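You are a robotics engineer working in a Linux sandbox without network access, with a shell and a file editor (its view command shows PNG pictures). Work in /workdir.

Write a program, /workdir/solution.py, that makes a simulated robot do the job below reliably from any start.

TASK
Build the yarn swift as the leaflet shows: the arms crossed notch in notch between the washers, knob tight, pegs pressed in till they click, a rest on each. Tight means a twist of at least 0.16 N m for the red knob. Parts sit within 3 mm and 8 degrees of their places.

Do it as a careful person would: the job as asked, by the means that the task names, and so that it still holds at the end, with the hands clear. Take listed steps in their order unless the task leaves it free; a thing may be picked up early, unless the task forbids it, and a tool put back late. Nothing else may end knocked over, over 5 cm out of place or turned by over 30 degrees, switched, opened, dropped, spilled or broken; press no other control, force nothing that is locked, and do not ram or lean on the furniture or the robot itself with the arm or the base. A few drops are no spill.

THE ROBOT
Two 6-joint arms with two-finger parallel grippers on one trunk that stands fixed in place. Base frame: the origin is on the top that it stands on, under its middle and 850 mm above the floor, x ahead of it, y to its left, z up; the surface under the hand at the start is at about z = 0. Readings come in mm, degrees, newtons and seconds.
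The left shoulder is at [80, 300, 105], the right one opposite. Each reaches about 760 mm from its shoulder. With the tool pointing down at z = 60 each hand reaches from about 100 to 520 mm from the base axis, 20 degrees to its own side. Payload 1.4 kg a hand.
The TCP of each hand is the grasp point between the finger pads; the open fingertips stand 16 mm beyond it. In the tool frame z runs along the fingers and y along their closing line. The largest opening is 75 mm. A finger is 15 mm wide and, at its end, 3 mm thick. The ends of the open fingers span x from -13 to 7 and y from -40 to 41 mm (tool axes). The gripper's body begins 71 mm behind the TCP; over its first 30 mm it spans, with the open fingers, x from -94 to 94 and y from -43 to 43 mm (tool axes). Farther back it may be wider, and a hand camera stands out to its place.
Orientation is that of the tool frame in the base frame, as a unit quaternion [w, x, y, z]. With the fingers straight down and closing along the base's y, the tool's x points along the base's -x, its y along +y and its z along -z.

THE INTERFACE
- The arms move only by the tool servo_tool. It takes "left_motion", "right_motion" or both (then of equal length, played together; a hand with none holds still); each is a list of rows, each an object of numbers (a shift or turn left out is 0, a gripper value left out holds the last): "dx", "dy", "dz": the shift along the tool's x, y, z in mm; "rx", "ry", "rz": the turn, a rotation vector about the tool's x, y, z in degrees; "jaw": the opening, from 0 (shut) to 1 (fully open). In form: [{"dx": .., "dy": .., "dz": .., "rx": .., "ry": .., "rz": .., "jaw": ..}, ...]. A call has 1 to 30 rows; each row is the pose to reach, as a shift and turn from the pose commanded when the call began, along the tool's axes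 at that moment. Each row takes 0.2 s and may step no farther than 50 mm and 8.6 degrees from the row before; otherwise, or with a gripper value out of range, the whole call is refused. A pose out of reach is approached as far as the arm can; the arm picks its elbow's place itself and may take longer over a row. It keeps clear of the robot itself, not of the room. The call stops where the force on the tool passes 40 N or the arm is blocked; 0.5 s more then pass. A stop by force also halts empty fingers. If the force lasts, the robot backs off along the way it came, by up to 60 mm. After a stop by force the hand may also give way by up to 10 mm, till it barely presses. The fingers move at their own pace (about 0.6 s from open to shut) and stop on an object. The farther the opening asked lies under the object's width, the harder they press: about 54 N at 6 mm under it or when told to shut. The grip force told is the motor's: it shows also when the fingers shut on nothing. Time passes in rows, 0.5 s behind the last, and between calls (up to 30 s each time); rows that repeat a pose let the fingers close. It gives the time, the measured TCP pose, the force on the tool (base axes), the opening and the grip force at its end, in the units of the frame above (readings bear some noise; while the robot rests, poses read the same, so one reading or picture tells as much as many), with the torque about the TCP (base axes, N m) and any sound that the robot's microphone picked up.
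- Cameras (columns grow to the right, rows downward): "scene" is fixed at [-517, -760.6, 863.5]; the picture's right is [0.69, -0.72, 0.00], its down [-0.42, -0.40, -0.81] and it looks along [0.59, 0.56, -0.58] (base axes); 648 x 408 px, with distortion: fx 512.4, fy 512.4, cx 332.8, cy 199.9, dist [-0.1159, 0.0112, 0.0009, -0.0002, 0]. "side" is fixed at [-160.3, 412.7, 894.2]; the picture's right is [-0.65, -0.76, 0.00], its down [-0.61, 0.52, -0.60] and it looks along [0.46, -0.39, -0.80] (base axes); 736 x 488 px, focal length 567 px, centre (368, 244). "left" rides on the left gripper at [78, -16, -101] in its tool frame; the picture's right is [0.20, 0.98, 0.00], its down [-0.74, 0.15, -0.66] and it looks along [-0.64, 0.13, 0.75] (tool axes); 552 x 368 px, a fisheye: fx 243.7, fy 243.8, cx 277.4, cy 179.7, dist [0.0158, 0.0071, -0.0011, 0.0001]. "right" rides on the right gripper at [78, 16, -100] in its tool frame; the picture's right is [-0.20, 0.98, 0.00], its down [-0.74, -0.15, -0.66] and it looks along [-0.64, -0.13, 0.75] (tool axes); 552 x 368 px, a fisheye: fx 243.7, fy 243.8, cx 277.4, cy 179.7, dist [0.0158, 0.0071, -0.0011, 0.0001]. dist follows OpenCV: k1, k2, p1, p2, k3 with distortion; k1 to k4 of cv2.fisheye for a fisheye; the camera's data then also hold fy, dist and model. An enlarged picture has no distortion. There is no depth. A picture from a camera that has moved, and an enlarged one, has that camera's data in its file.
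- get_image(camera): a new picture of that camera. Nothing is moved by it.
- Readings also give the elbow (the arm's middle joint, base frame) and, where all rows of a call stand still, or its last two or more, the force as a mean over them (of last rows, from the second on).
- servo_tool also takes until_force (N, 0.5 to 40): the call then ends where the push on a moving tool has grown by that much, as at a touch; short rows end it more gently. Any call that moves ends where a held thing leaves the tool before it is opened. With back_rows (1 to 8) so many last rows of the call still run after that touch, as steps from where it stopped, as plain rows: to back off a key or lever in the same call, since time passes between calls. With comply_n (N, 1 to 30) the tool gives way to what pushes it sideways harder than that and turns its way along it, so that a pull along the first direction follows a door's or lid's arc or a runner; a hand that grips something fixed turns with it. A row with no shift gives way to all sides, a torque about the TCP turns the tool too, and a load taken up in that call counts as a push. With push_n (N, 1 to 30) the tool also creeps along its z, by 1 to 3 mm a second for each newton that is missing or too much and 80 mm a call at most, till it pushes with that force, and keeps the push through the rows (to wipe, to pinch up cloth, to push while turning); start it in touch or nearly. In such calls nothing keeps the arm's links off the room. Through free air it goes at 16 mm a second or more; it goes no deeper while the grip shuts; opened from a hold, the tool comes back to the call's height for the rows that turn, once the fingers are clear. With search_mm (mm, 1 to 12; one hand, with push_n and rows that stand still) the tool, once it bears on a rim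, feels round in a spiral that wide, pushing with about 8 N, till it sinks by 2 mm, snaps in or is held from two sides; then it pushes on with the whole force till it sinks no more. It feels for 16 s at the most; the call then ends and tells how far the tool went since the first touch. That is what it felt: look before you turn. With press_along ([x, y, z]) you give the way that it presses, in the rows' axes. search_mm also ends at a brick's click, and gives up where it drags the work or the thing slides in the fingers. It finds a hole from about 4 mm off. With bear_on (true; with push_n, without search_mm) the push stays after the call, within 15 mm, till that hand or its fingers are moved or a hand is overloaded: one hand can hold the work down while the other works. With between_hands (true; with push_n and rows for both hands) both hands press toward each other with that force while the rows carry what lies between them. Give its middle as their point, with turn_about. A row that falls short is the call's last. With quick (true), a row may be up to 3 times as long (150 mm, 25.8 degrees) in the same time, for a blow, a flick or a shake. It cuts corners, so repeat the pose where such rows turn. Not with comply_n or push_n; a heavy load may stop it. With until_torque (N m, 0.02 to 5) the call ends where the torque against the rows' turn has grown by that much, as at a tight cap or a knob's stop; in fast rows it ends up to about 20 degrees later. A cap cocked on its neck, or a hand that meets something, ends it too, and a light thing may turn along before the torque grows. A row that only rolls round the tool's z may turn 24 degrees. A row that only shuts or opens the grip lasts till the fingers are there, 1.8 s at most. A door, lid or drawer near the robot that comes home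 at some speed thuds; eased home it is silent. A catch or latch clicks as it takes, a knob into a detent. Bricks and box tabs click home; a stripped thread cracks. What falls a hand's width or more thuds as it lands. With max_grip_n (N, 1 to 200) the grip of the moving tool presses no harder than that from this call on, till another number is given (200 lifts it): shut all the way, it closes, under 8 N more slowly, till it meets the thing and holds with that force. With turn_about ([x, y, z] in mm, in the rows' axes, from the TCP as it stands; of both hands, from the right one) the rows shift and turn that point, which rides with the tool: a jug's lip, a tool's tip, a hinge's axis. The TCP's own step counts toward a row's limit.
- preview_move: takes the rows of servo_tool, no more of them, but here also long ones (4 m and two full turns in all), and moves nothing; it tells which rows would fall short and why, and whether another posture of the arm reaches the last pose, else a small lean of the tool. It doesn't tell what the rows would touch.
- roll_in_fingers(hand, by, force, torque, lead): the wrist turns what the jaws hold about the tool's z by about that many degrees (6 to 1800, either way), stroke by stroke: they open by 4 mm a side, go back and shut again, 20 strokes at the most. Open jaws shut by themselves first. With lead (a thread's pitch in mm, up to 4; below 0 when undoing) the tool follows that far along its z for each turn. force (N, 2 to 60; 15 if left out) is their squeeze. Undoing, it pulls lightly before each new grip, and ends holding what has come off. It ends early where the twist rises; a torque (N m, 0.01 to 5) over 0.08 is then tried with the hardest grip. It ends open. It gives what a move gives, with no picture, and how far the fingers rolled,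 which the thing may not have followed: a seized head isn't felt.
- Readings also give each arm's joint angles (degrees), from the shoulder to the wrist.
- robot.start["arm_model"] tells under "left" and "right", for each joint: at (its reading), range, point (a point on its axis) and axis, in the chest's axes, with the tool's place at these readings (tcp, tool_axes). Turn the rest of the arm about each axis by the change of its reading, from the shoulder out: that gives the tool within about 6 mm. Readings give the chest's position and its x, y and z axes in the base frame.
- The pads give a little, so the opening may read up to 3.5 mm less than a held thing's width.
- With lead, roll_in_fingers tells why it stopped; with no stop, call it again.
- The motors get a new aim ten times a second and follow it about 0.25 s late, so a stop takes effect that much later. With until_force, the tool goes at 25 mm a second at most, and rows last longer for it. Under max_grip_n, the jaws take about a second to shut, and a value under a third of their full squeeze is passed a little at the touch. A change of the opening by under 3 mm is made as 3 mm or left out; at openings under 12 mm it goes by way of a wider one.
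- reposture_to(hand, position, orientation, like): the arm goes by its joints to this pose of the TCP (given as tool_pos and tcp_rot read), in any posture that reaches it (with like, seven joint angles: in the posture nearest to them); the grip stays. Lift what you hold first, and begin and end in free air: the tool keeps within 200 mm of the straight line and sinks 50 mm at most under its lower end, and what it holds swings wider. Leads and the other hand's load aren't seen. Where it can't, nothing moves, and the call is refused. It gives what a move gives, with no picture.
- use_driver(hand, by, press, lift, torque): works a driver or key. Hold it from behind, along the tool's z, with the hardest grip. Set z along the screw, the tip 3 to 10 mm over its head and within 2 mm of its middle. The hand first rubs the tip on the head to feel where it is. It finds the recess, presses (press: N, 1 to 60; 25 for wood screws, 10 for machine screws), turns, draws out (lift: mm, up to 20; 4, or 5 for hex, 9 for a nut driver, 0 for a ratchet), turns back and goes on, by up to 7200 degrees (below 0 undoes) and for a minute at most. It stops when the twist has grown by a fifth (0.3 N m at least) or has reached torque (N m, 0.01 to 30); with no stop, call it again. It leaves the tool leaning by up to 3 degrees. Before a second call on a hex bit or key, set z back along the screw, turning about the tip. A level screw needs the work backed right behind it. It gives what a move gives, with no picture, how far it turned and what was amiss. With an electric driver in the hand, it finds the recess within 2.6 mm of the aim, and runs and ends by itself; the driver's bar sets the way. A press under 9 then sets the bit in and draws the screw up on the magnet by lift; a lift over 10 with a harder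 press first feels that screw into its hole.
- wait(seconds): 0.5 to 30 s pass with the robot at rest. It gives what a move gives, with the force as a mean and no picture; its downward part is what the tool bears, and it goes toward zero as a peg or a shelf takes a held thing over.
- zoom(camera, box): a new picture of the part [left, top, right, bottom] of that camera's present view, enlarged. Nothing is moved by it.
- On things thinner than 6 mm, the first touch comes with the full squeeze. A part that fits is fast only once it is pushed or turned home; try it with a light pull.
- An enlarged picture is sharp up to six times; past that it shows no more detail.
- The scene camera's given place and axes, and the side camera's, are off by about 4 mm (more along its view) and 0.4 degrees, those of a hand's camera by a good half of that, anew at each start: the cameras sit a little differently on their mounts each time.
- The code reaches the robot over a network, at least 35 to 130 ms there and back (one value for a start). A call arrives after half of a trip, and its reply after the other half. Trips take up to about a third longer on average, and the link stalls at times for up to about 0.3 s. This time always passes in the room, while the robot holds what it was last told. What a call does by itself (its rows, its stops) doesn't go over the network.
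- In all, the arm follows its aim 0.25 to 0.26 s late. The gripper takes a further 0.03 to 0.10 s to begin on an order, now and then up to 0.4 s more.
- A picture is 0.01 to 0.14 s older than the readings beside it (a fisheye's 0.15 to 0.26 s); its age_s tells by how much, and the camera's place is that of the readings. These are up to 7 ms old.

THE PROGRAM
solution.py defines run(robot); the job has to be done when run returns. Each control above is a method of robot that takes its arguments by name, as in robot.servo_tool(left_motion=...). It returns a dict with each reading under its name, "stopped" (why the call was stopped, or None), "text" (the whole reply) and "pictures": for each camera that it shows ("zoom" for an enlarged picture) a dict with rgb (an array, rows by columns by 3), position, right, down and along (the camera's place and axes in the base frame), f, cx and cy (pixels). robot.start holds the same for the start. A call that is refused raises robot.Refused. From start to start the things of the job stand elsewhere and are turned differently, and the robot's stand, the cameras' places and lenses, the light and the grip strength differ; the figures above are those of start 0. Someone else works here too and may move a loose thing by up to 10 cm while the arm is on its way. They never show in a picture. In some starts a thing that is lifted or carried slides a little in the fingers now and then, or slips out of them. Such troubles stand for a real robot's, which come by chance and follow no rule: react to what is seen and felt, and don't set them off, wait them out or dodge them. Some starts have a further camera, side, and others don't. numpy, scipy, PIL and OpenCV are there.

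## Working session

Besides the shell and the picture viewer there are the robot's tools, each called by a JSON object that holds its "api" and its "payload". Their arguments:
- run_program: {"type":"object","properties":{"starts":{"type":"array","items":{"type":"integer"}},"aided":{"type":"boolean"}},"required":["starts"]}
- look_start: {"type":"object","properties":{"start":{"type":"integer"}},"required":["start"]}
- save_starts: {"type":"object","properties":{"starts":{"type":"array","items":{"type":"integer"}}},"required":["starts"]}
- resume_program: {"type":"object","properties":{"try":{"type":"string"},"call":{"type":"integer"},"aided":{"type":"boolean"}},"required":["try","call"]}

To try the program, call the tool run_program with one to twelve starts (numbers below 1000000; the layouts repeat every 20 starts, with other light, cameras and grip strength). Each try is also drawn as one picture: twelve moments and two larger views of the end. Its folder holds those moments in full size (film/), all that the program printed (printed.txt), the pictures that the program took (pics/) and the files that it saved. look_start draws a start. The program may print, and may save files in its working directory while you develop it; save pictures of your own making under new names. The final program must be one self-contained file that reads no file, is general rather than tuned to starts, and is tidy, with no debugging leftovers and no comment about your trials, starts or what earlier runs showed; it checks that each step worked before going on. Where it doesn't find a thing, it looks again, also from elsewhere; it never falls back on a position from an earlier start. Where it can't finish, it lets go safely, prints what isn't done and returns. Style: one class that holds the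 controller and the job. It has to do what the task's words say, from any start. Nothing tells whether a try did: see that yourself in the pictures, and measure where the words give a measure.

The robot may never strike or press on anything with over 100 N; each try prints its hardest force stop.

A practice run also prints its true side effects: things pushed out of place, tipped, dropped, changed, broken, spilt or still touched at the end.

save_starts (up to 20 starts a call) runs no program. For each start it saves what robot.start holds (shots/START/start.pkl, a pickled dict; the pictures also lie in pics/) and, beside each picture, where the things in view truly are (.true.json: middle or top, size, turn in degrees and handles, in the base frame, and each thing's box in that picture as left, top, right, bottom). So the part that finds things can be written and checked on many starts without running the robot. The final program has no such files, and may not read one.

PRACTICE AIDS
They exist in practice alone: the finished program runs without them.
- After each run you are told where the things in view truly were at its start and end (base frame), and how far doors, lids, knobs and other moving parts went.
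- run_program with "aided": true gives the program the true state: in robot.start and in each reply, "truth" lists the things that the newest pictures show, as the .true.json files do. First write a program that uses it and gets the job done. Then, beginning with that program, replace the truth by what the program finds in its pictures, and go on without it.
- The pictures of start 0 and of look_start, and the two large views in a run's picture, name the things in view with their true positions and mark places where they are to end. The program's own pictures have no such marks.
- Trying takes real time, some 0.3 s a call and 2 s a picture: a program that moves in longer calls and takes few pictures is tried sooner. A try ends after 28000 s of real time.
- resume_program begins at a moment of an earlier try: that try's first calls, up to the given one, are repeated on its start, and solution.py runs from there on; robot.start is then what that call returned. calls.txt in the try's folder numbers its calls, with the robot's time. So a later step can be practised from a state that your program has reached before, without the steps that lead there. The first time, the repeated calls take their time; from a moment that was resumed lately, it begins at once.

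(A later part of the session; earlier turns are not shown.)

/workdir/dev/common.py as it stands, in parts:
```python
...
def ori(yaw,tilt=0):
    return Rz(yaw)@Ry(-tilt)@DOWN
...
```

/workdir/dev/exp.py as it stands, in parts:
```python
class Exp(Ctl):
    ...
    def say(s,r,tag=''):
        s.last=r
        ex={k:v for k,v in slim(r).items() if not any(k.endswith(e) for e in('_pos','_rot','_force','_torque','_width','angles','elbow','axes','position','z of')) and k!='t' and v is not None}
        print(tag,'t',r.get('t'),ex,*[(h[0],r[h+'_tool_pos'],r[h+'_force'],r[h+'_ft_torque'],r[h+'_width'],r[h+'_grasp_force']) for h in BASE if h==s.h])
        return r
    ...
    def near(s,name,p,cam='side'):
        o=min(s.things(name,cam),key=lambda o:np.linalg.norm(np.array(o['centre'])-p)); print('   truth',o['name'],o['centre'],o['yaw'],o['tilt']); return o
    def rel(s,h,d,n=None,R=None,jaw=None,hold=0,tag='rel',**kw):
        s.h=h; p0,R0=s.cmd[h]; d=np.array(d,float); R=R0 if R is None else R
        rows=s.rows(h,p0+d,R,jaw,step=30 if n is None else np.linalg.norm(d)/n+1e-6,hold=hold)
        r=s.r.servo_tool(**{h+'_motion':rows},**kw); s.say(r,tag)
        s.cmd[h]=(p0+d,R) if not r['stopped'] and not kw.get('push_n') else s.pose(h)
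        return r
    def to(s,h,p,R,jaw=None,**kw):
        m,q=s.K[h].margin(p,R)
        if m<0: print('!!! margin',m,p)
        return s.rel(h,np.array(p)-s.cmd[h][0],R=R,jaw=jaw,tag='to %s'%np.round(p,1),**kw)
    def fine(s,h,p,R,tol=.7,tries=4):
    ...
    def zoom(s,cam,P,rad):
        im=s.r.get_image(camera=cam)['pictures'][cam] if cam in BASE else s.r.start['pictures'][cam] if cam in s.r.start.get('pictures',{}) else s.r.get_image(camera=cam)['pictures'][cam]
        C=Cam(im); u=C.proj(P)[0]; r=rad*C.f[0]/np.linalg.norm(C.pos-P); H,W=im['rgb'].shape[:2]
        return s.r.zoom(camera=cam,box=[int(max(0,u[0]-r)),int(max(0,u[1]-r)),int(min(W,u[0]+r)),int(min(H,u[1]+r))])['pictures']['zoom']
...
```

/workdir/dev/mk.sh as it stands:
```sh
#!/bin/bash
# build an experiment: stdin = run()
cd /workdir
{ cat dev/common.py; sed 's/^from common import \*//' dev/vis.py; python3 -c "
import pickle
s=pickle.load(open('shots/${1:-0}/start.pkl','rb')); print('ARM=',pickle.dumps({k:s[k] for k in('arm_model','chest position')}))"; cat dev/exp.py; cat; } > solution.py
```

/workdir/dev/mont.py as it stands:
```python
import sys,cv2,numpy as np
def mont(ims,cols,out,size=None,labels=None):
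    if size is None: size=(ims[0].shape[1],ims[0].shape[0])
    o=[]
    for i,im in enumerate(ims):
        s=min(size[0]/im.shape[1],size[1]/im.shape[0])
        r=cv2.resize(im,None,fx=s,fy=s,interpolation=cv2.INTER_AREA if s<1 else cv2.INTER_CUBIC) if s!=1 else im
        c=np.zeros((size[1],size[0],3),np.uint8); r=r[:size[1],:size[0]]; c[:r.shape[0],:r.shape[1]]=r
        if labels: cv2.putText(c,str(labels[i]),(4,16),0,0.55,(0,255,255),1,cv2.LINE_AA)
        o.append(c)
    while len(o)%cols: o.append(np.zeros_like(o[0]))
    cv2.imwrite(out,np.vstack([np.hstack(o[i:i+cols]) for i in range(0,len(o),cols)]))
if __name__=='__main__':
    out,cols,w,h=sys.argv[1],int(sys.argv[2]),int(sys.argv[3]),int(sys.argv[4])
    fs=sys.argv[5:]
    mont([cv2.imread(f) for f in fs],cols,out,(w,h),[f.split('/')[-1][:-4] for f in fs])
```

{"api": "resume_program", "payload": {"try": "runs/010_start0", "call": 132, "aided": true}}

```text
start 0: the program ran to its end; ended at 273 s after 78 calls; force stops 0; side effects: none; picture: runs/012_start0/film.png
truly, at the start (base frame, mm): swift base middle [285.0, -20.0, 50.0], turned 0.0 degrees; dark swift arm middle [320.0, 285.0, 17.0], turned -90.0 degrees; nylon washer middle [251.0, 373.0, 13.0], turned -90.0 degrees; yarn rest middle [265.0, -226.0, 16.0], turned -90.0 degrees; yarn rest middle [265.0, -290.0, 16.0], turned -90.0 degrees; pale swift arm middle [395.0, 285.0, 17.0], turned -90.0 degrees; nylon washer middle [254.0, 288.0, 13.0], turned -18.0 degrees; yarn rest middle [265.0, -354.0, 16.0], turned -90.0 degrees; yarn rest middle [258.0, -409.0, 16.0], turned -15.0 degrees; swift peg middle [345.0, -226.0, 67.0], turned -90.0 degrees; swift peg middle [345.0, -290.0, 67.0], turned -90.0 degrees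; swift peg middle [345.0, -354.0, 67.0], turned -90.0 degrees; swift peg middle [345.0, -418.0, 67.0], turned -90.0 degrees; red knob middle [235.0, 195.0, 20.0], turned -90.0 degrees; peg board middle [305.0, -322.0, 14.0], turned -90.0 degrees; arm board middle [305.0, 285.0, 4.0], turned -90.0 degrees
truly, at the end (base frame, mm): swift base middle [285.0, -20.0, 50.0], turned 0.0 degrees; dark swift arm middle [285.0, -19.0, 68.0], turned -100.0 degrees; nylon washer middle [285.0, -19.0, 82.0], turned -86.0 degrees; yarn rest middle [265.0, -226.0, 16.0], turned -90.0 degrees; yarn rest middle [265.0, -290.0, 16.0], turned -90.0 degrees; pale swift arm middle [285.0, -20.0, 68.0], turned -10.0 degrees; yarn rest middle [265.0, -354.0, 16.0], turned -90.0 degrees; yarn rest middle [258.0, -409.0, 16.0], turned -15.0 degrees; swift peg middle [345.0, -226.0, 67.0], turned -90.0 degrees; swift peg middle [345.0, -290.0, 67.0], turned -90.0 degrees; swift peg middle [345.0, -354.0, 67.0], turned -90.0 degrees; swift peg middle [345.0, -418.0, 67.0], turned -90.0 degrees; red knob middle [285.0, -20.0, 106.0], turned -88.0 degrees; peg board middle [305.0, -322.0, 14.0], turned -90.0 degrees; label printer power switch middle [590.0, -260.0, 73.0], turned to -7.0 degrees (shut -7.0, open 7.0); label printer print button middle [590.0, -355.0, 70.0], slid to -0.0 (shut 0.0, open 2.0)
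truly, parts that move: label printer power switch turns from -7 (shut) to 7 (open) degrees: -7 at the start, -7 to -7 on the way, -7 at the end; label printer print button slides from 0 (shut) to 2 (open) mm: -0 at the start, -0 to -0 on the way, -0 at the end
 -19.5, 146.2], [-0.4, -0.6, -2.1], [-0.02, -0.04, 0.03], 48.7, 0.1)
   truth nylon washer [285.0, -19.0, 82.0] -86.0 0
to [230 150 150] t 236.7 {} ('l', [232.7, 146.8, 156.8], [1.7, -1.6, 2.8], [-0.07, -0.08, 0.04], 48.7, 0.1)
to [230 200  90] t 237.9 {} ('l', [221.3, 206.3, 93.5], [1.0, -1.3, 1.2], [0.02, 0.06, 0.04], 48.7, 0.1)
   truth red knob [235.0, 195.0, 20.0] -90.0 0
to [233.7 196.6  47.6] t 239.3 {} ('l', [225.1, 205.5, 54.3], [-0.9, -1.2, 2.0], [0.06, 0.04, 0.07], 48.7, 0.2)
   fine [-3.6  6.1  7.2] [1.8 0.6 0.3]
   fine [-0.7 -0.7  1.5] [-0.5 -0.1 -0.3]
   fine [ 0.  -0.5  0.8] [-0.2 -0.1 -0.4]
rel t 250.2 {'left_mean force': [0.03, 0.53, 3.23], 'right_mean force': [0.15, 0.09, 0.17]} ('l', [233.3, 196.3, 27.1], [1.1, 1.0, 4.0], [0.0, 0.07, -0.06], 28.8, 26.7)
rel t 251.6 {} ('l', [240.9, 190.9, 118.2], [0.4, 1.7, -2.1], [-0.05, -0.02, -0.06], 28.8, 26.2)
   truth red knob [238.0, 190.0, 110.0] -89.0 0
to [250 100 150] t 253.5 {} ('l', [249.6, 102.1, 156.2], [-1.7, 2.0, -2.8], [-0.01, -0.02, -0.03], 28.8, 25.9)
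to [281 -14 140] t 255.0 {} ('l', [275.3, -4.7, 144.9], [-2.7, 4.3, -3.1], [0.06, 0.1, -0.04], 28.8, 26.3)
   truth red knob [275.0, -9.0, 134.0] -90.0 2
   fine [-2.9  3.6  3.7] [ 1.4  0.4 -0. ]
   fine [ 0.4 -0.5 -0.2] [0.2 0.1 0.2]
   truth red knob [285.0, -20.0, 120.0] -89.0 1
rel t 262.9 {} ('l', [285.2, -15.3, 126.3], [4.5, -4.6, 2.6], [0.04, 0.03, -0.03], 28.8, 26.8)
   truth red knob [285.0, -19.0, 115.0] -89.0 1
rel t 264.2 {} ('l', [285.3, -15.9, 123.1], [3.0, -4.5, 2.9], [0.03, 0.09, -0.06], 28.8, 26.7)
   truth red knob [285.0, -20.0, 112.0] -89.0 1
rel t 265.5 {} ('l', [285.1, -16.2, 119.1], [3.4, -4.6, 1.6], [0.09, 0.04, -0.07], 28.8, 26.2)
   truth red knob [285.0, -20.0, 108.0] -89.0 1
rel t 266.9 {} ('l', [285.5, -16.2, 117.0], [3.9, -4.6, 3.4], [-0.08, 0.24, -0.02], 28.8, 26.4)
   truth red knob [285.0, -20.0, 106.0] -89.0 0
rel t 268.2 {} ('l', [285.3, -16.3, 116.7], [2.0, -3.0, 4.8], [0.1, 0.24, -0.04], 28.8, 26.5)
   truth red knob [285.0, -20.0, 106.0] -89.0 0
rel t 269.5 {} ('l', [285.1, -16.4, 116.5], [2.7, -4.7, 6.4], [0.16, 0.09, -0.03], 28.8, 26.1)
   truth red knob [285.0, -20.0, 106.0] -89.0 0
rel t 271.7 {'left_mean force': [0.25, -0.34, 0.31], 'right_mean force': [-0.21, 0.03, -0.11]} ('l', [285.6, -16.0, 116.7], [0.2, 0.0, -0.5], [-0.02, 0.02, -0.02], 49.0, 0.0)
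rel t 272.8 {} ('l', [287.7, -17.0, 154.7], [-0.8, 2.5, -4.2], [-0.04, -0.02, 0.02], 49.0, 0.1)
   truth red knob [285.0, -20.0, 106.0] -88.0 0
```

```bash
cd /workdir; cat runs/012_start0/printed.txt | cut -c1-200 | head -30; ls runs/012_start0/pics | grep zoom.png; tail -8 runs/012_start0/calls.txt; P=runs/012_start0/pics; python3 dev/mont.py /tmp/m.png 3 552 450 $(ls $P/*zoom.png)
```

```text
to [300 150 160] t 184.7 {} ('l', [303.7, 149.4, 162.2], [3.3, -1.2, 2.4], [-0.02, -0.06, 0.03], 48.4, 0.1)
to [250 350 100] t 186.9 {} ('l', [251.0, 355.7, 112.2], [0.1, -0.4, 2.0], [0.01, -0.06, 0.03], 48.4, 0.0)
   truth nylon washer [251.0, 373.0, 12.0] -90.0 0
to [248.9 376.6  43.8] t 188.2 {} ('l', [239.1, 378.8, 56.1], [0.1, -0.7, 1.8], [0.02, 0.05, 0.09], 48.4, 0.0)
   fine [-5.6  7.   8.3] [1.7 0.9 0.1]
   fine [-1.1 -0.1  0.9] [ 0.1 -0.1  0.2]
rel t 196.7 {'left_mean force': [-0.95, -0.51, 6.3], 'right_mean force': [0.19, 0.07, -0.07]} ('l', [246.8, 375.3, 24.4], [-0.5, -0.9, 7.1], [0.05, 0.16, 0.01], 30.4, 27.3)
rel t 198.1 {} ('l', [251.3, 375.3, 113.5], [0.4, 1.2, -2.4], [0.07, -0.06, -0.01], 30.7, 27.7)
to [270 150 150] t 200.3 {} ('l', [261.2, 157.8, 145.1], [-1.8, 2.5, -2.0], [0.06, 0.08, -0.03], 30.7, 26.9)
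to [281 -14 135] t 202.1 {} ('l', [277.3, -4.7, 130.9], [-2.6, 3.5, -2.5], [0.08, 0.06, -0.04], 30.7, 27.1)
   truth nylon washer [278.0, -11.0, 115.0] -86.0 3
   fine [-2.5  5.1 -3. ] [1.8 0.8 0.5]
   fine [-0.3 -1.1 -2.7] [ 0.3  0.5 -0.1]
   fine [ 0.8  0.1 -2.2] [0.4 0.1 0.3]
   fine [-0.1 -1.1 -1.1] [-0.1  0.1 -0.4]
   truth nylon washer [284.0, -22.0, 109.0] -87.0 0
   fine [-2.6  3.5 -2.2] [1.7 0.7 0.1]
   fine [-0.1  0.4 -4.7] [0.6 0.5 0. ]
   fine [ 0.7  0.6 -1.8] [ 0.4 -0.   0.3]
   fine [ 0.1  0.  -0.2] [-0.1  0.2 -0.2]
rel t 228.3 {} ('l', [284.8, -12.7, 116.6], [2.4, -5.4, 2.2], [0.06, 0.04, 0.02], 30.7, 27.1)
   truth nylon washer [285.0, -20.0, 101.0] -86.0 0
rel t 230.0 {} ('l', [284.7, -12.5, 108.0], [1.9, -5.3, 2.5], [0.09, 0.04, 0.05], 30.7, 26.8)
   truth nylon washer [285.0, -19.0, 93.0] -86.0 0
rel t 231.8 {} ('l', [284.7, -12.8, 99.4], [2.5, -4.5, 2.2], [0.05, 0.05, 0.07], 30.7, 26.8)
   truth nylon washer [285.0, -20.0, 84.0] -86.0 0
rel t 233.7 {'left_mean force': [0.04, 0.0, 0.01], 'right_mean force': [-0.1, 0.09, 0.0]} ('l', [284.3, -13.2, 99.1], [-0.1, -0.7, -0.3], [0.01, 0.0, 0.02], 48.7, 0.1)
rel t 234.7 {} ('l', [290.3, -19.5, 146.2], [-0.4, -0.6, -2.1], [-0.02, -0.04, 0.03], 48.7, 0.1)
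   truth nylon washer [285.0, -19.0, 82.0] -86.0 0
to [230 150 150] t 236.7 {} ('l', [232.7, 146.8, 156.8], [1.7, -1.6, 2.8], [-0.07, -0.08, 0.04], 48.7, 0.1)
187_zoom.png
202_zoom.png
212_zoom.png
214_zoom.png
222_zoom.png
224_zoom.png
238_zoom.png
243_zoom.png
245_zoom.png
203 269.8 s zoom
204 271.7 s servo_tool
205 272.8 s servo_tool
206 272.9 s get_image
207 273.0 s get_image
208 273.1 s zoom
209 273.2 s get_image
210 273.3 s zoom
```

View /tmp/m.png

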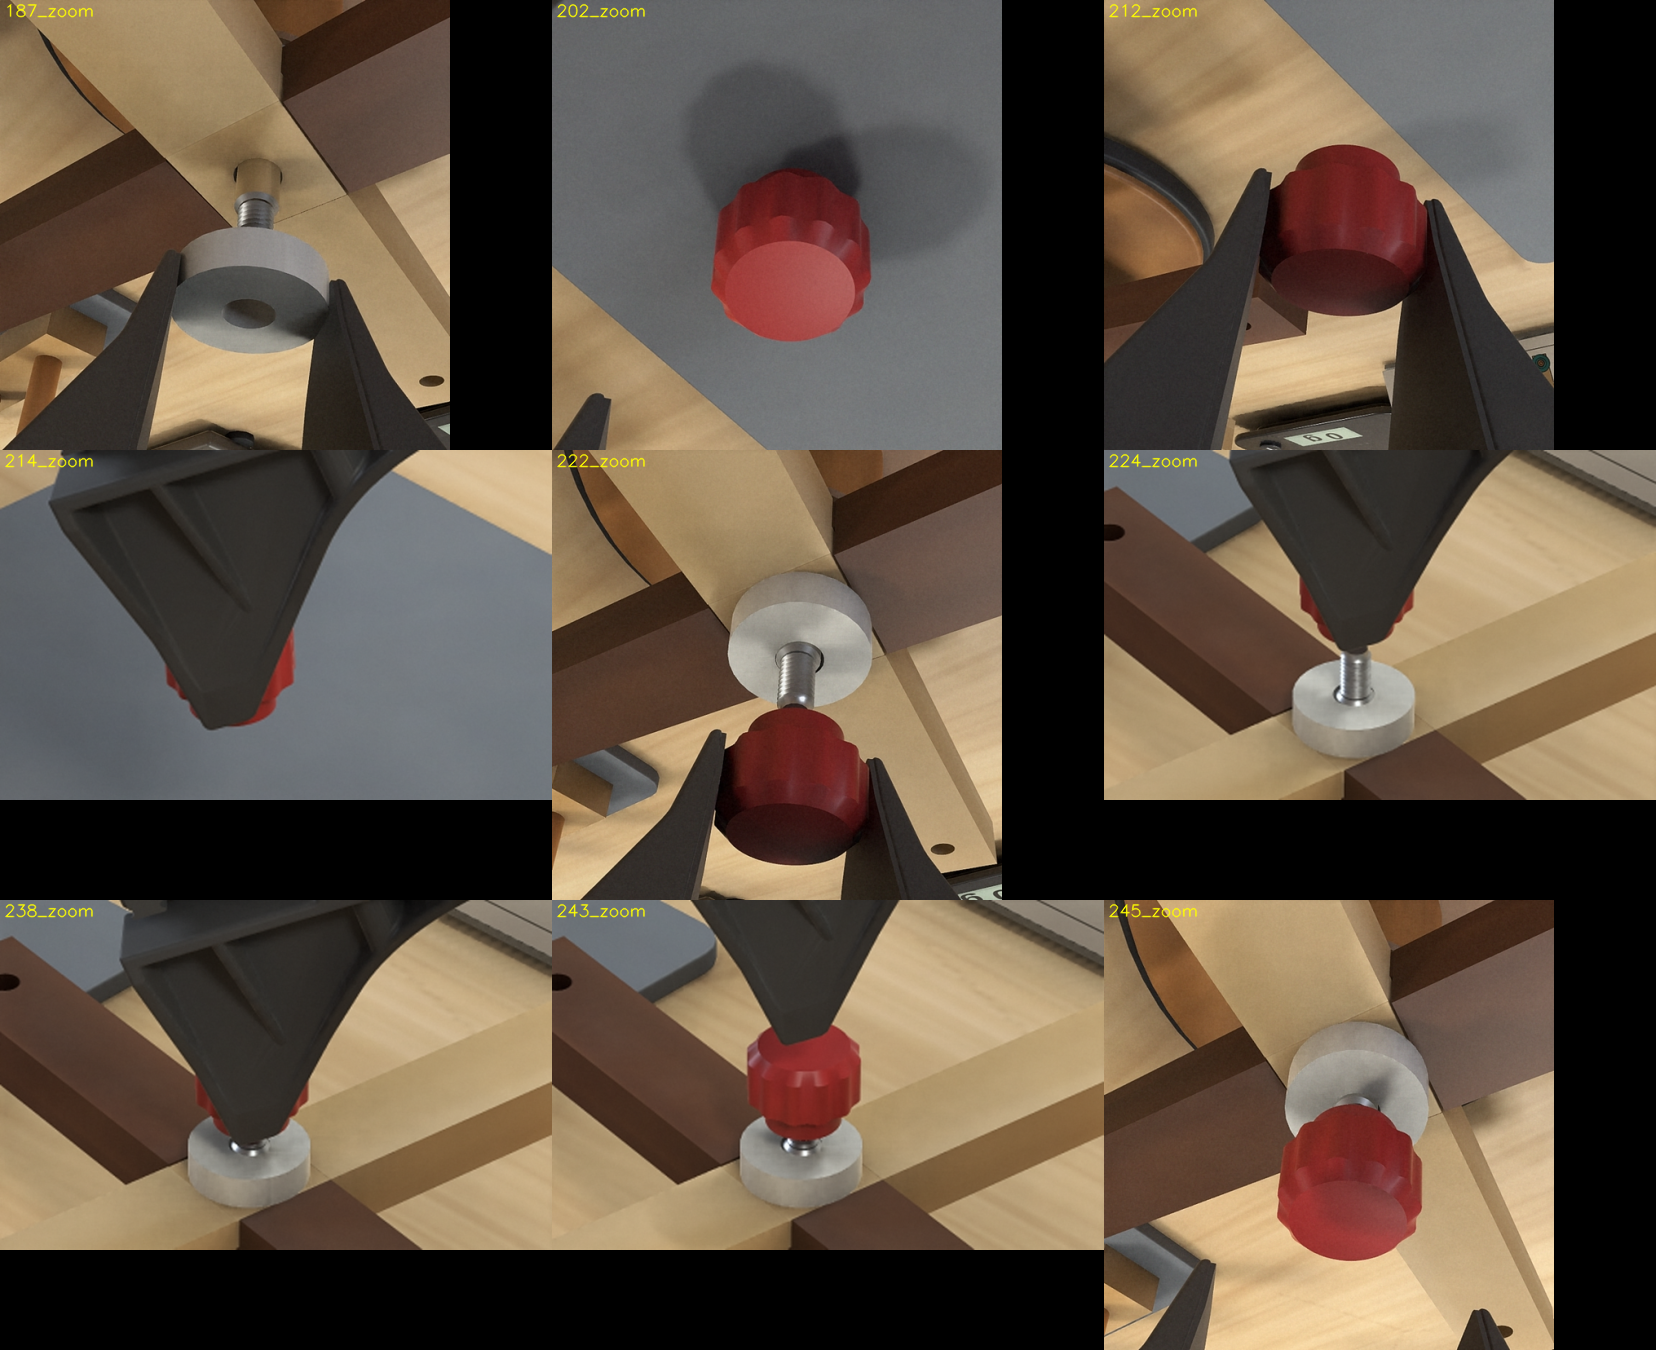

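```bash
cd /workdir
dev/mk.sh <<'EOF'
def run(robot):
    c=Exp(robot); h='left'
    c.to(h,[300,200,160],ori(-30,20))
    h='right'; c.to(h,[380,-280,165],ori(0,15)); c.to(h,[280,-100,165],ori(40,15))
    R=ori(51,0); c.to(h,[280,-30,150],ori(51,8),jaw=.8)
    o=c.near('knob',[285,-20,106],h); c.zoom(h,o['centre'],40)
    c.fine(h,[285,-20,115],R,tol=1.5); c.zoom(h,o['centre'],40); c.zoom('scene',[285,-20,100],45); c.zoom('side',[285,-20,100],45)
    r=c.rel(h,[0,0,0],jaw=0,hold=4,max_grip_n=10);print(r['text']); c.near('knob',[285,-20,106],h)
    for i in range(5):
        r=robot.roll_in_fingers(hand=h,by=720,force=15,torque=.2,lead=1.25); c.say(r); print(r['text'])
        c.near('knob',[285,-20,106],h); c.near('base',[285,-20,106],h); c.near('pale',[285,-20,106],h); c.zoom('scene',[285,-20,100],45)
EOF
```

```text
(no output)
```

{"api": "resume_program", "payload": {"try": "runs/012_start0", "call": 205, "aided": true}}

```text
start 0: the program ran to its end; ended at 357 s after 49 calls; force stops 0; side effects: sw lower is still touched; sw washer0 is still touched; sw upper is still touched; picture: runs/013_start0/film.png
truly, at the start (base frame, mm): swift base middle [285.0, -20.0, 50.0], turned 0.0 degrees; dark swift arm middle [320.0, 285.0, 17.0], turned -90.0 degrees; nylon washer middle [251.0, 373.0, 13.0], turned -90.0 degrees; yarn rest middle [265.0, -226.0, 16.0], turned -90.0 degrees; yarn rest middle [265.0, -290.0, 16.0], turned -90.0 degrees; pale swift arm middle [395.0, 285.0, 17.0], turned -90.0 degrees; nylon washer middle [254.0, 288.0, 13.0], turned -18.0 degrees; yarn rest middle [265.0, -354.0, 16.0], turned -90.0 degrees; yarn rest middle [258.0, -409.0, 16.0], turned -15.0 degrees; swift peg middle [345.0, -226.0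, 67.0], turned -90.0 degrees; swift peg middle [345.0, -290.0, 67.0], turned -90.0 degrees; swift peg middle [345.0, -354.0, 67.0], turned -90.0 degrees; swift peg middle [345.0, -418.0, 67.0], turned -90.0 degrees; red knob middle [235.0, 195.0, 20.0], turned -90.0 degrees; peg board middle [305.0, -322.0, 14.0], turned -90.0 degrees; arm board middle [305.0, 285.0, 4.0], turned -90.0 degrees
truly, at the end (base frame, mm): swift base middle [285.0, -20.0, 50.0], turned 0.0 degrees; dark swift arm middle [285.0, -19.0, 69.0], turned -104.0 degrees; nylon washer middle [285.0, -20.0, 83.0], turned -93.0 degrees; yarn rest middle [265.0, -226.0, 16.0], turned -90.0 degrees; yarn rest middle [265.0, -290.0, 16.0], turned -90.0 degrees; pale swift arm middle [285.0, -19.0, 69.0], turned -15.0 degrees; yarn rest middle [265.0, -354.0, 16.0], turned -90.0 degrees; yarn rest middle [258.0, -409.0, 16.0], turned -15.0 degrees; swift peg middle [345.0, -226.0, 67.0], turned -90.0 degrees; swift peg middle [345.0, -290.0, 67.0], turned -90.0 degrees; swift peg middle [345.0, -354.0, 67.0], turned -90.0 degrees; swift peg middle [345.0, -418.0, 67.0], turned -90.0 degrees; red knob middle [285.0, -20.0, 106.0], turned 174.0 degrees; arm board middle [305.0, 285.0, 4.0], turned -90.0 degrees; yarn swift leaflet middle [600.0, 208.0, 133.0], turned -90.0 degrees; peg board middle [305.0, -322.0, 14.0], turned -90.0 degrees
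truly, parts that move: label printer power switch turns from -7 (shut) to 7 (open) degrees: -7 at the start, -7 to -7 on the way, -7 at the end; label printer print button slides from 0 (shut) to 2 (open) mm: -0 at the start, -0 to -0 on the way, -0 at the end; parcel scale tare button slides from 0 (shut) to 2 (open) mm: -0 at the start, -0 to -0 on the way, -0 at the end
[285.0, -19.0, 69.0] -16.0 4
 t 353.6 {'stopped': 'the jaws are shut, and hold nothing', 'left_mean force': [0.63, -0.63, 0.32], 'right_mean force': [-1.2, -2.74, 2.18], 'fingers rolled': 0.0, 'strokes': 0} ('r', [283.9, -33.2, 91.6], [-1.1, -2.6, 2.2], [0.1, -0.08, 0.02], 40.3, 12.8)
t: 353.6
left_tool_pos: [300.4, 201.1, 170.1]
left_tcp_rot: [0.168, 0.25, 0.953, -0.036]
left_force: [1.2, -1.4, 1.0]
left_mean force: [0.63, -0.63, 0.32]
left_ft_torque: [0.02, -0.07, 0.03]
left_width: 49.0
left_grasp_force: 0.0
left_joint angles: [22.5, -10.4, 0.0, 103.6, 67.1, 88.5, -6.6]
left_elbow: [34.0, 311.0, 365.0]
right_tool_pos: [283.9, -33.2, 91.6]
right_tcp_rot: [0.001, 0.598, 0.801, -0.014]
right_force: [-1.1, -2.6, 2.2]
right_mean force: [-1.2, -2.74, 2.18]
right_ft_torque: [0.1, -0.08, 0.02]
right_width: 40.3
right_grasp_force: 12.8
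right_joint angles: [43.7, 13.6, 0.0, 96.8, 71.1, 90.4, 117.2]
right_elbow: [119.1, -243.1, 361.9]
chest position: [0.0, -0.2, 105.1]
chest axes: [[1.0, 0.0, 0.0], [0.0, 1.0, 0.0], [0.0, 0.0, 1.0]]
fingers rolled: 0.0
strokes: 0
stopped: the jaws are shut, and hold nothing
   truth red knob [285.0, -20.0, 106.0] 174.0 0
   truth swift base [285.0, -20.0, 50.0] 0.0 0
   truth pale swift arm [285.0, -19.0, 69.0] -16.0 4
 t 356.2 {'stopped': 'the jaws are shut, and hold nothing', 'left_mean force': [0.78, -0.74, 0.25], 'right_mean force': [-1.51, -2.82, 2.14], 'fingers rolled': 0.0, 'strokes': 0} ('r', [283.9, -33.2, 91.6], [-1.6, -2.7, 1.7], [0.11, -0.08, 0.03], 40.3, 12.2)
t: 356.2
left_tool_pos: [300.4, 201.1, 170.1]
left_tcp_rot: [0.168, 0.25, 0.953, -0.036]
left_force: [0.9, -0.5, 0.1]
left_mean force: [0.78, -0.74, 0.25]
left_ft_torque: [0.0, -0.04, 0.04]
left_width: 49.0
left_grasp_force: 0.1
left_joint angles: [22.5, -10.4, 0.0, 103.6, 67.1, 88.5, -6.6]
left_elbow: [34.0, 311.0, 365.0]
right_tool_pos: [283.9, -33.2, 91.6]
right_tcp_rot: [0.001, 0.598, 0.801, -0.014]
right_force: [-1.6, -2.7, 1.7]
right_mean force: [-1.51, -2.82, 2.14]
right_ft_torque: [0.11, -0.08, 0.03]
right_width: 40.3
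right_grasp_force: 12.2
right_joint angles: [43.7, 13.6, 0.0, 96.8, 71.1, 90.4, 117.2]
right_elbow: [119.1, -243.1, 361.9]
chest position: [0.0, -0.2, 105.1]
chest axes: [[1.0, 0.0, 0.0], [0.0, 1.0, 0.0], [0.0, 0.0, 1.0]]
fingers rolled: 0.0
strokes: 0
stopped: the jaws are shut, and hold nothing
   truth red knob [285.0, -20.0, 106.0] 174.0 0
   truth swift base [285.0, -20.0, 50.0] 0.0 0
   truth pale swift arm [285.0, -19.0, 69.0] -15.0 4
```

```bash
cd /workdir; grep -v -e '^left_' -e '^chest' -e elbow runs/013_start0/printed.txt | cut -c1-260 | head -60; P=runs/013_start0/pics; python3 dev/mont.py /tmp/m.png 3 552 400 $(ls $P/*zoom.png | head -6)
```

```text
to [300 200 160] t 275.0 {} ('l', [304.0, 198.2, 172.3], [2.5, -1.6, 1.8], [-0.07, -0.09, 0.07], 49.0, 0.1)
to [ 380 -280  165] t 276.0 {} ('r', [374.7, -280.5, 168.4], [1.8, -1.1, 4.3], [0.08, 0.0, 0.05], 75.0, 0.0)
to [ 280 -100  165] t 278.1 {} ('r', [276.3, -104.6, 164.6], [-2.1, 0.2, -1.3], [-0.03, 0.03, 0.06], 75.0, 0.0)
to [280 -30 150] t 279.3 {} ('r', [280.2, -30.9, 148.7], [-3.2, -3.4, -3.7], [-0.01, -0.02, -0.04], 60.1, 0.0)
   truth red knob [285.0, -20.0, 106.0] -88.0 0
to [285. -20. 135.] t 280.6 {} ('r', [287.7, -21.0, 134.0], [-4.6, -5.9, -4.1], [-0.01, -0.04, -0.02], 60.1, 0.1)
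   fine [-0.4 -0.1  3.6] [ 0.5 -0.2  0.3]
   fine [ 0.7  0.3 -1.9] [ 0.   0.  -0.2]
   fine [ 0.3 -0.3  0.2] [-0.3  0.  -0.2]
rel t 294.2 {'left_mean force': [1.43, -1.54, 1.17], 'right_mean force': [2.6, 2.53, 1.38]} ('r', [288.8, -24.8, 112.4], [1.6, 1.2, 0.5], [-0.06, 0.0, -0.01], 29.4, 12.2)
t: 294.2
right_tool_pos: [288.8, -24.8, 112.4]
right_tcp_rot: [0.0, -0.43, 0.903, -0.01]
right_force: [1.6, 1.2, 0.5]
right_mean force: [2.6, 2.53, 1.38]
right_ft_torque: [-0.06, 0.0, -0.01]
right_width: 29.4
right_grasp_force: 12.2
right_joint angles: [50.8, 30.1, 0.0, 69.3, 81.1, 91.0, -0.2]
right joints allow a turn about the tool's z of: [120.0, -120.0]
   truth red knob [285.0, -20.0, 106.0] -88.0 0
 t 345.6 {'stopped': 'the grip shut on nothing', 'left_mean force': [0.69, -0.67, 0.39], 'right_mean force': [-0.71, -3.25, 2.35], 'fingers rolled': 100.0, 'strokes': 2} ('r', [283.6, -33.0, 91.6], [-1.4, -3.0, 2.6], [0.06, -0.02, 0.01], 40.6, 13.4)
t: 345.6
right_tool_pos: [283.6, -33.0, 91.6]
right_tcp_rot: [0.001, 0.598, 0.802, -0.014]
right_force: [-1.4, -3.0, 2.6]
right_mean force: [-0.71, -3.25, 2.35]
right_ft_torque: [0.06, -0.02, 0.01]
right_width: 40.6
right_grasp_force: 13.4
right_joint angles: [43.8, 13.6, 0.0, 96.8, 71.1, 90.4, 117.2]
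fingers rolled: 100.0
strokes: 2
stopped: the grip shut on nothing
   truth red knob [285.0, -20.0, 106.0] 174.0 0
   truth swift base [285.0, -20.0, 50.0] 0.0 0
   truth pale swift arm [285.0, -19.0, 69.0] -16.0 4
 t 348.2 {'stopped': 'the jaws are shut, and hold nothing', 'left_mean force': [0.82, -0.75, 0.37], 'right_mean force': [-1.1, -2.96, 2.23], 'fingers rolled': 0.0, 'strokes': 0} ('r', [283.7, -33.0, 91.6], [-0.6, -3.7, 2.0], [0.09, -0.05, 0.02], 40.3, 13.1)
t: 348.2
right_tool_pos: [283.7, -33.0, 91.6]
right_tcp_rot: [0.001, 0.598, 0.802, -0.014]
right_force: [-0.6, -3.7, 2.0]
right_mean force: [-1.1, -2.96, 2.23]
right_ft_torque: [0.09, -0.05, 0.02]
right_width: 40.3
right_grasp_force: 13.1
right_joint angles: [43.8, 13.6, 0.0, 96.8, 71.1, 90.4, 117.2]
fingers rolled: 0.0
strokes: 0
stopped: the jaws are shut, and hold nothing
   truth red knob [285.0, -20.0, 106.0] 174.0 0
   truth swift base [285.0, -20.0, 50.0] 0.0 0
   truth pale swift arm [285.0, -19.0, 69.0] -16.0 4
 t 350.9 {'stopped': 'the jaws are shut, and hold nothing', 'left_mean force': [0.63, -0.55, 0.04], 'right_mean force': [-1.3, -2.9, 2.46], 'fingers rolled': 0.0, 'strokes': 0} ('r', [283.9, -33.2, 91.6], [-0.6, -3.7, 1.0], [0.11, -0.08, 0.01], 40.3, 13.5)
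t: 350.9
right_tool_pos: [283.9, -33.2, 91.6]
right_tcp_rot: [0.001, 0.598, 0.801, -0.014]
right_force: [-0.6, -3.7, 1.0]
right_mean force: [-1.3, -2.9, 2.46]
right_ft_torque: [0.11, -0.08, 0.01]
```

View /tmp/m.png

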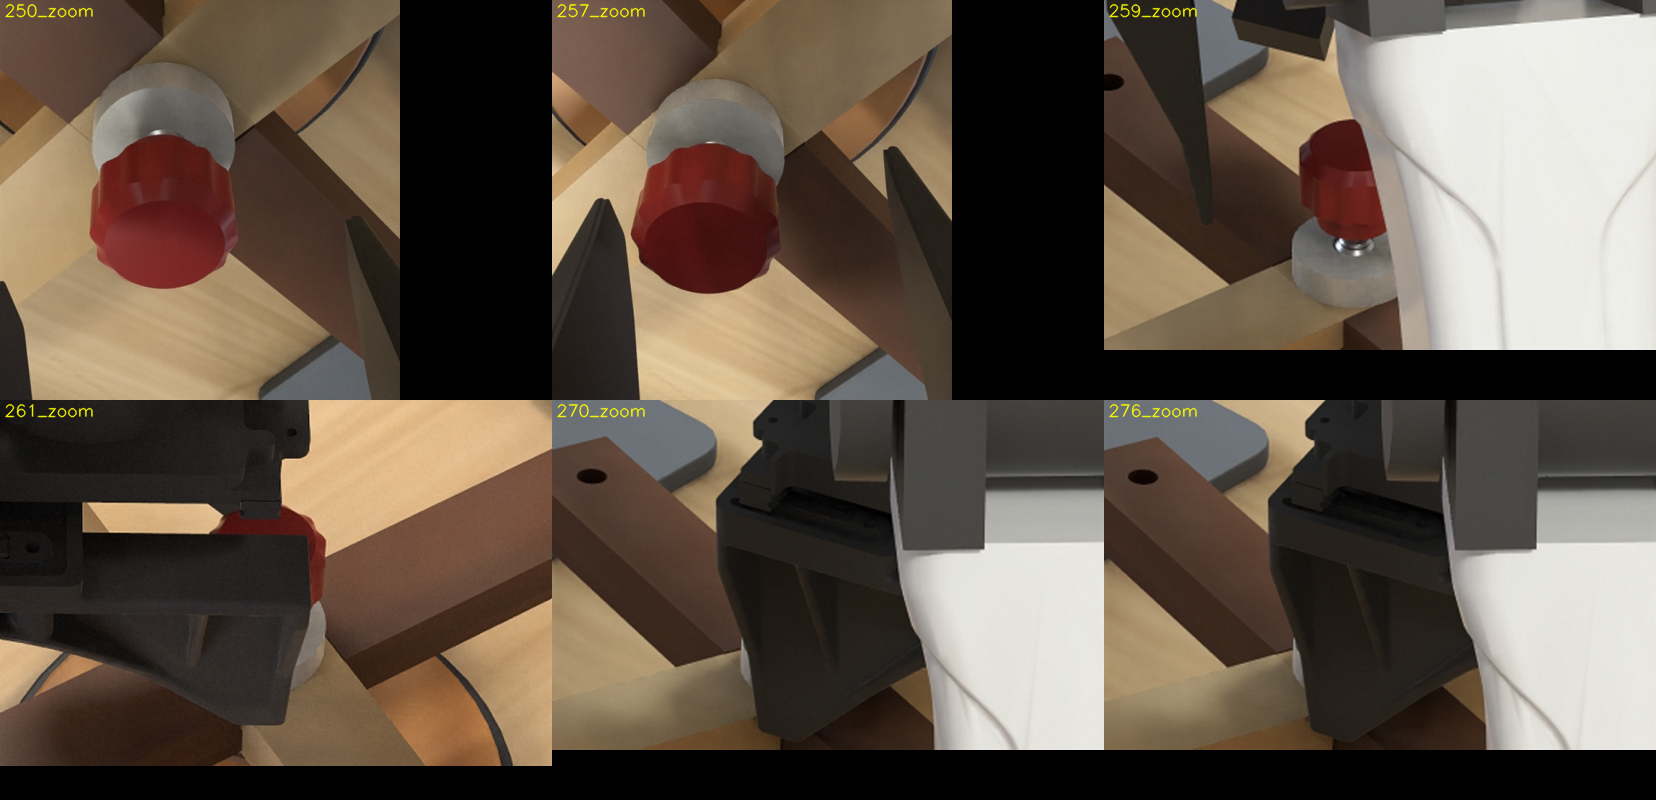

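```bash
cd /workdir; cat runs/013_start0/calls.txt | sed -n 205,230p
dev/mk.sh <<'EOF'
def run(robot):
    c=Exp(robot); h='left'
    c.to(h,[300,200,160],ori(-30,20))
    h='right'; c.to(h,[380,-280,165],ori(0,15)); c.to(h,[280,-100,165],ori(40,15))
    R=ori(51,0); c.to(h,[284,-35,150],ori(51,8),jaw=.7)
    c.fine(h,[289.5,-26,115],R,tol=1.5); c.zoom(h,[285,-20,106],40)
    def roll(a,jaw,dz=0,**kw):
        n=int(np.ceil(abs(a)/22)); r=robot.servo_tool(right_motion=[dict(rz=a*i/n,jaw=jaw,dz=dz*i/n) for i in range(1,n+1)],**kw); c.say(r,'roll'); print('    j',r['right_joint angles']); return r
    def jaw(j,**kw): r=robot.servo_tool(right_motion=[dict(jaw=j)],**kw); c.say(r,'jaw')
    roll(-100,.6); c.zoom(h,[285,-20,106],40)
    for i in range(14):
        jaw(0,max_grip_n=15)
        r=roll(200,0,dz=.5,until_torque=.2); c.near('knob',[285,-20,106],h)
        if r['stopped']: break
        jaw(.6); roll(-200,.6)
    c.near('base',[285,-20,106],h); c.near('pale',[285,-20,106],h); c.zoom(h,[285,-20,106],40)
EOF
```

```text
205 272.8 s servo_tool
206 275.0 s servo_tool
207 276.0 s servo_tool
208 278.1 s servo_tool
209 279.3 s servo_tool
210 279.4 s get_image
211 279.5 s get_image
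212 279.6 s zoom
213 280.6 s servo_tool
214 283.6 s servo_tool
215 286.8 s servo_tool
216 289.8 s servo_tool
217 289.9 s get_image
218 290.0 s zoom
219 290.1 s get_image
220 290.2 s zoom
221 290.3 s get_image
222 290.4 s zoom
223 294.2 s servo_tool
224 294.3 s get_image
225 345.6 s roll_in_fingers
226 345.7 s get_image
227 345.8 s get_image
228 345.9 s get_image
229 346.0 s get_image
230 346.1 s zoom
```

{"api": "resume_program", "payload": {"try": "runs/012_start0", "call": 205, "aided": true}}

```text
start 0: the program ran to its end; ended at 385 s after 73 calls; force stops 0; side effects: sw knob is still touched; picture: runs/014_start0/film.png
truly, at the start (base frame, mm): swift base middle [285.0, -20.0, 50.0], turned 0.0 degrees; dark swift arm middle [320.0, 285.0, 17.0], turned -90.0 degrees; nylon washer middle [251.0, 373.0, 13.0], turned -90.0 degrees; yarn rest middle [265.0, -226.0, 16.0], turned -90.0 degrees; yarn rest middle [265.0, -290.0, 16.0], turned -90.0 degrees; pale swift arm middle [395.0, 285.0, 17.0], turned -90.0 degrees; nylon washer middle [254.0, 288.0, 13.0], turned -18.0 degrees; yarn rest middle [265.0, -354.0, 16.0], turned -90.0 degrees; yarn rest middle [258.0, -409.0, 16.0], turned -15.0 degrees; swift peg middle [345.0, -226.0, 67.0], turned -90.0 degrees; swift peg middle [345.0, -290.0, 67.0], turned -90.0 degrees; swift peg middle [345.0, -354.0, 67.0], turned -90.0 degrees; swift peg middle [345.0, -418.0, 67.0], turned -90.0 degrees; red knob middle [235.0, 195.0, 20.0], turned -90.0 degrees; peg board middle [305.0, -322.0, 14.0], turned -90.0 degrees; arm board middle [305.0, 285.0, 4.0], turned -90.0 degrees
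truly, at the end (base frame, mm): swift base middle [285.0, -20.0, 50.0], turned 0.0 degrees; dark swift arm middle [285.0, -19.0, 68.0], turned -100.0 degrees; nylon washer middle [285.0, -19.0, 82.0], turned -85.0 degrees; yarn rest middle [265.0, -226.0, 16.0], turned -90.0 degrees; yarn rest middle [265.0, -290.0, 16.0], turned -90.0 degrees; pale swift arm middle [285.0, -20.0, 68.0], turned -10.0 degrees; yarn rest middle [265.0, -354.0, 16.0], turned -90.0 degrees; yarn rest middle [258.0, -409.0, 16.0], turned -15.0 degrees; swift peg middle [345.0, -226.0, 67.0], turned -90.0 degrees; swift peg middle [345.0, -290.0, 67.0], turned -90.0 degrees; swift peg middle [345.0, -354.0, 67.0], turned -90.0 degrees; swift peg middle [345.0, -418.0, 67.0], turned -90.0 degrees; red knob middle [285.0, -20.0, 98.0], turned -78.0 degrees; arm board middle [305.0, 285.0, 4.0], turned -90.0 degrees; yarn swift leaflet middle [600.0, 208.0, 133.0], turned -90.0 degrees; parcel scale tare button middle [564.0, -145.0, 19.0], slid to -0.0 (shut 0.0, open 2.0)
truly, parts that move: label printer power switch turns from -7 (shut) to 7 (open) degrees: -7 at the start, -7 to -7 on the way, -7 at the end; label printer print button slides from 0 (shut) to 2 (open) mm: -0 at the start, -0 to -0 on the way, -0 at the end; parcel scale tare button slides from 0 (shut) to 2 (open) mm: -0 at the start, -0 to -0 on the way, -0 at the end
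, 3.0, 1.5], [-0.04, -0.04, 0.1], 28.5, 15.1)
    j [43.3, 18.3, 0.0, 86.9, 74.2, 90.1, 85.0]
   truth red knob [285.0, -20.0, 100.0] -63.0 0
jaw t 359.0 {'left_mean force': [0.62, -0.91, 0.16], 'right_mean force': [4.39, 4.02, 1.75]} ('r', [287.7, -25.2, 108.4], [3.7, 5.1, 1.6], [-0.1, -0.01, 0.05], 45.3, 0.0)
roll t 361.7 {} ('r', [288.3, -28.2, 110.9], [3.3, 4.5, 2.3], [-0.08, 0.03, -0.04], 45.3, 0.0)
    j [57.0, 17.9, 0.0, 87.0, 75.5, 89.8, -91.1]
jaw t 363.7 {'left_mean force': [0.81, -0.53, 0.18], 'right_mean force': [2.9, 3.21, 0.77]} ('r', [289.5, -25.8, 109.1], [2.4, 2.2, 0.4], [-0.11, 0.1, -0.02], 29.1, 14.2)
roll t 366.3 {} ('r', [287.1, -25.7, 108.2], [4.1, 2.8, 1.8], [0.02, -0.01, 0.07], 29.1, 14.8)
    j [43.3, 18.6, 0.0, 86.7, 74.6, 90.0, 85.1]
   truth red knob [285.0, -20.0, 99.0] 100.0 0
jaw t 367.8 {'left_mean force': [0.44, -0.68, 0.25], 'right_mean force': [3.62, 3.55, 1.45]} ('r', [287.8, -24.6, 108.3], [4.3, 3.8, 1.3], [-0.09, 0.01, 0.07], 45.0, 0.0)
roll t 370.4 {} ('r', [286.8, -29.5, 110.2], [3.1, 3.9, 1.3], [-0.07, 0.02, -0.03], 45.0, 0.1)
    j [57.1, 18.0, 0.0, 87.1, 75.5, 89.8, -88.3]
jaw t 372.3 {'left_mean force': [0.49, -0.51, 0.17], 'right_mean force': [3.44, 4.21, 1.44]} ('r', [288.3, -25.4, 108.7], [3.0, 3.9, 2.6], [-0.07, 0.02, -0.05], 29.1, 10.6)
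roll t 374.9 {} ('r', [285.3, -24.1, 108.1], [3.6, 4.1, 0.8], [-0.14, -0.02, 0.15], 29.8, 13.7)
    j [43.6, 18.4, 0.0, 87.0, 74.1, 89.7, 84.4]
   truth red knob [285.0, -20.0, 98.0] -75.0 0
jaw t 376.0 {'left_mean force': [0.49, -1.01, 0.13], 'right_mean force': [2.7, 3.09, 1.18]} ('r', [286.4, -22.8, 107.9], [2.5, 2.9, -0.7], [-0.01, -0.04, 0.06], 45.3, 0.0)
roll t 378.6 {} ('r', [284.9, -29.6, 107.6], [2.9, 3.1, 1.5], [-0.03, 0.04, 0.01], 45.3, 0.0)
    j [57.2, 17.9, 0.0, 87.7, 75.0, 89.5, -88.2]
jaw t 380.6 {'left_mean force': [0.45, -0.38, 0.31], 'right_mean force': [2.82, 3.72, 1.05]} ('r', [287.8, -24.9, 106.9], [3.1, 3.3, 1.2], [-0.01, 0.04, -0.03], 29.4, 11.5)
roll t 384.4 {'stopped': 'stopped in row 8 (right hand): the held thing left the tool; the commanded pose is now the measured one', 'stopped in row 8 (right hand)': 'the held thing left the tool; the commanded pose is now the measured one'} ('r', [306.3, -14.6, 110.9], [-0.4, 0.4, -0.4], [0.03, -0.02, 0.0], 0.0, 17.6)
    j [45.8, 26.9, 0.0, 73.9, 74.1, 90.6, 33.9]
   truth red knob [285.0, -20.0, 98.0] -78.0 0
   truth swift base [285.0, -20.0, 50.0] 0.0 0
   truth pale swift arm [285.0, -20.0, 68.0] -10.0 0
```

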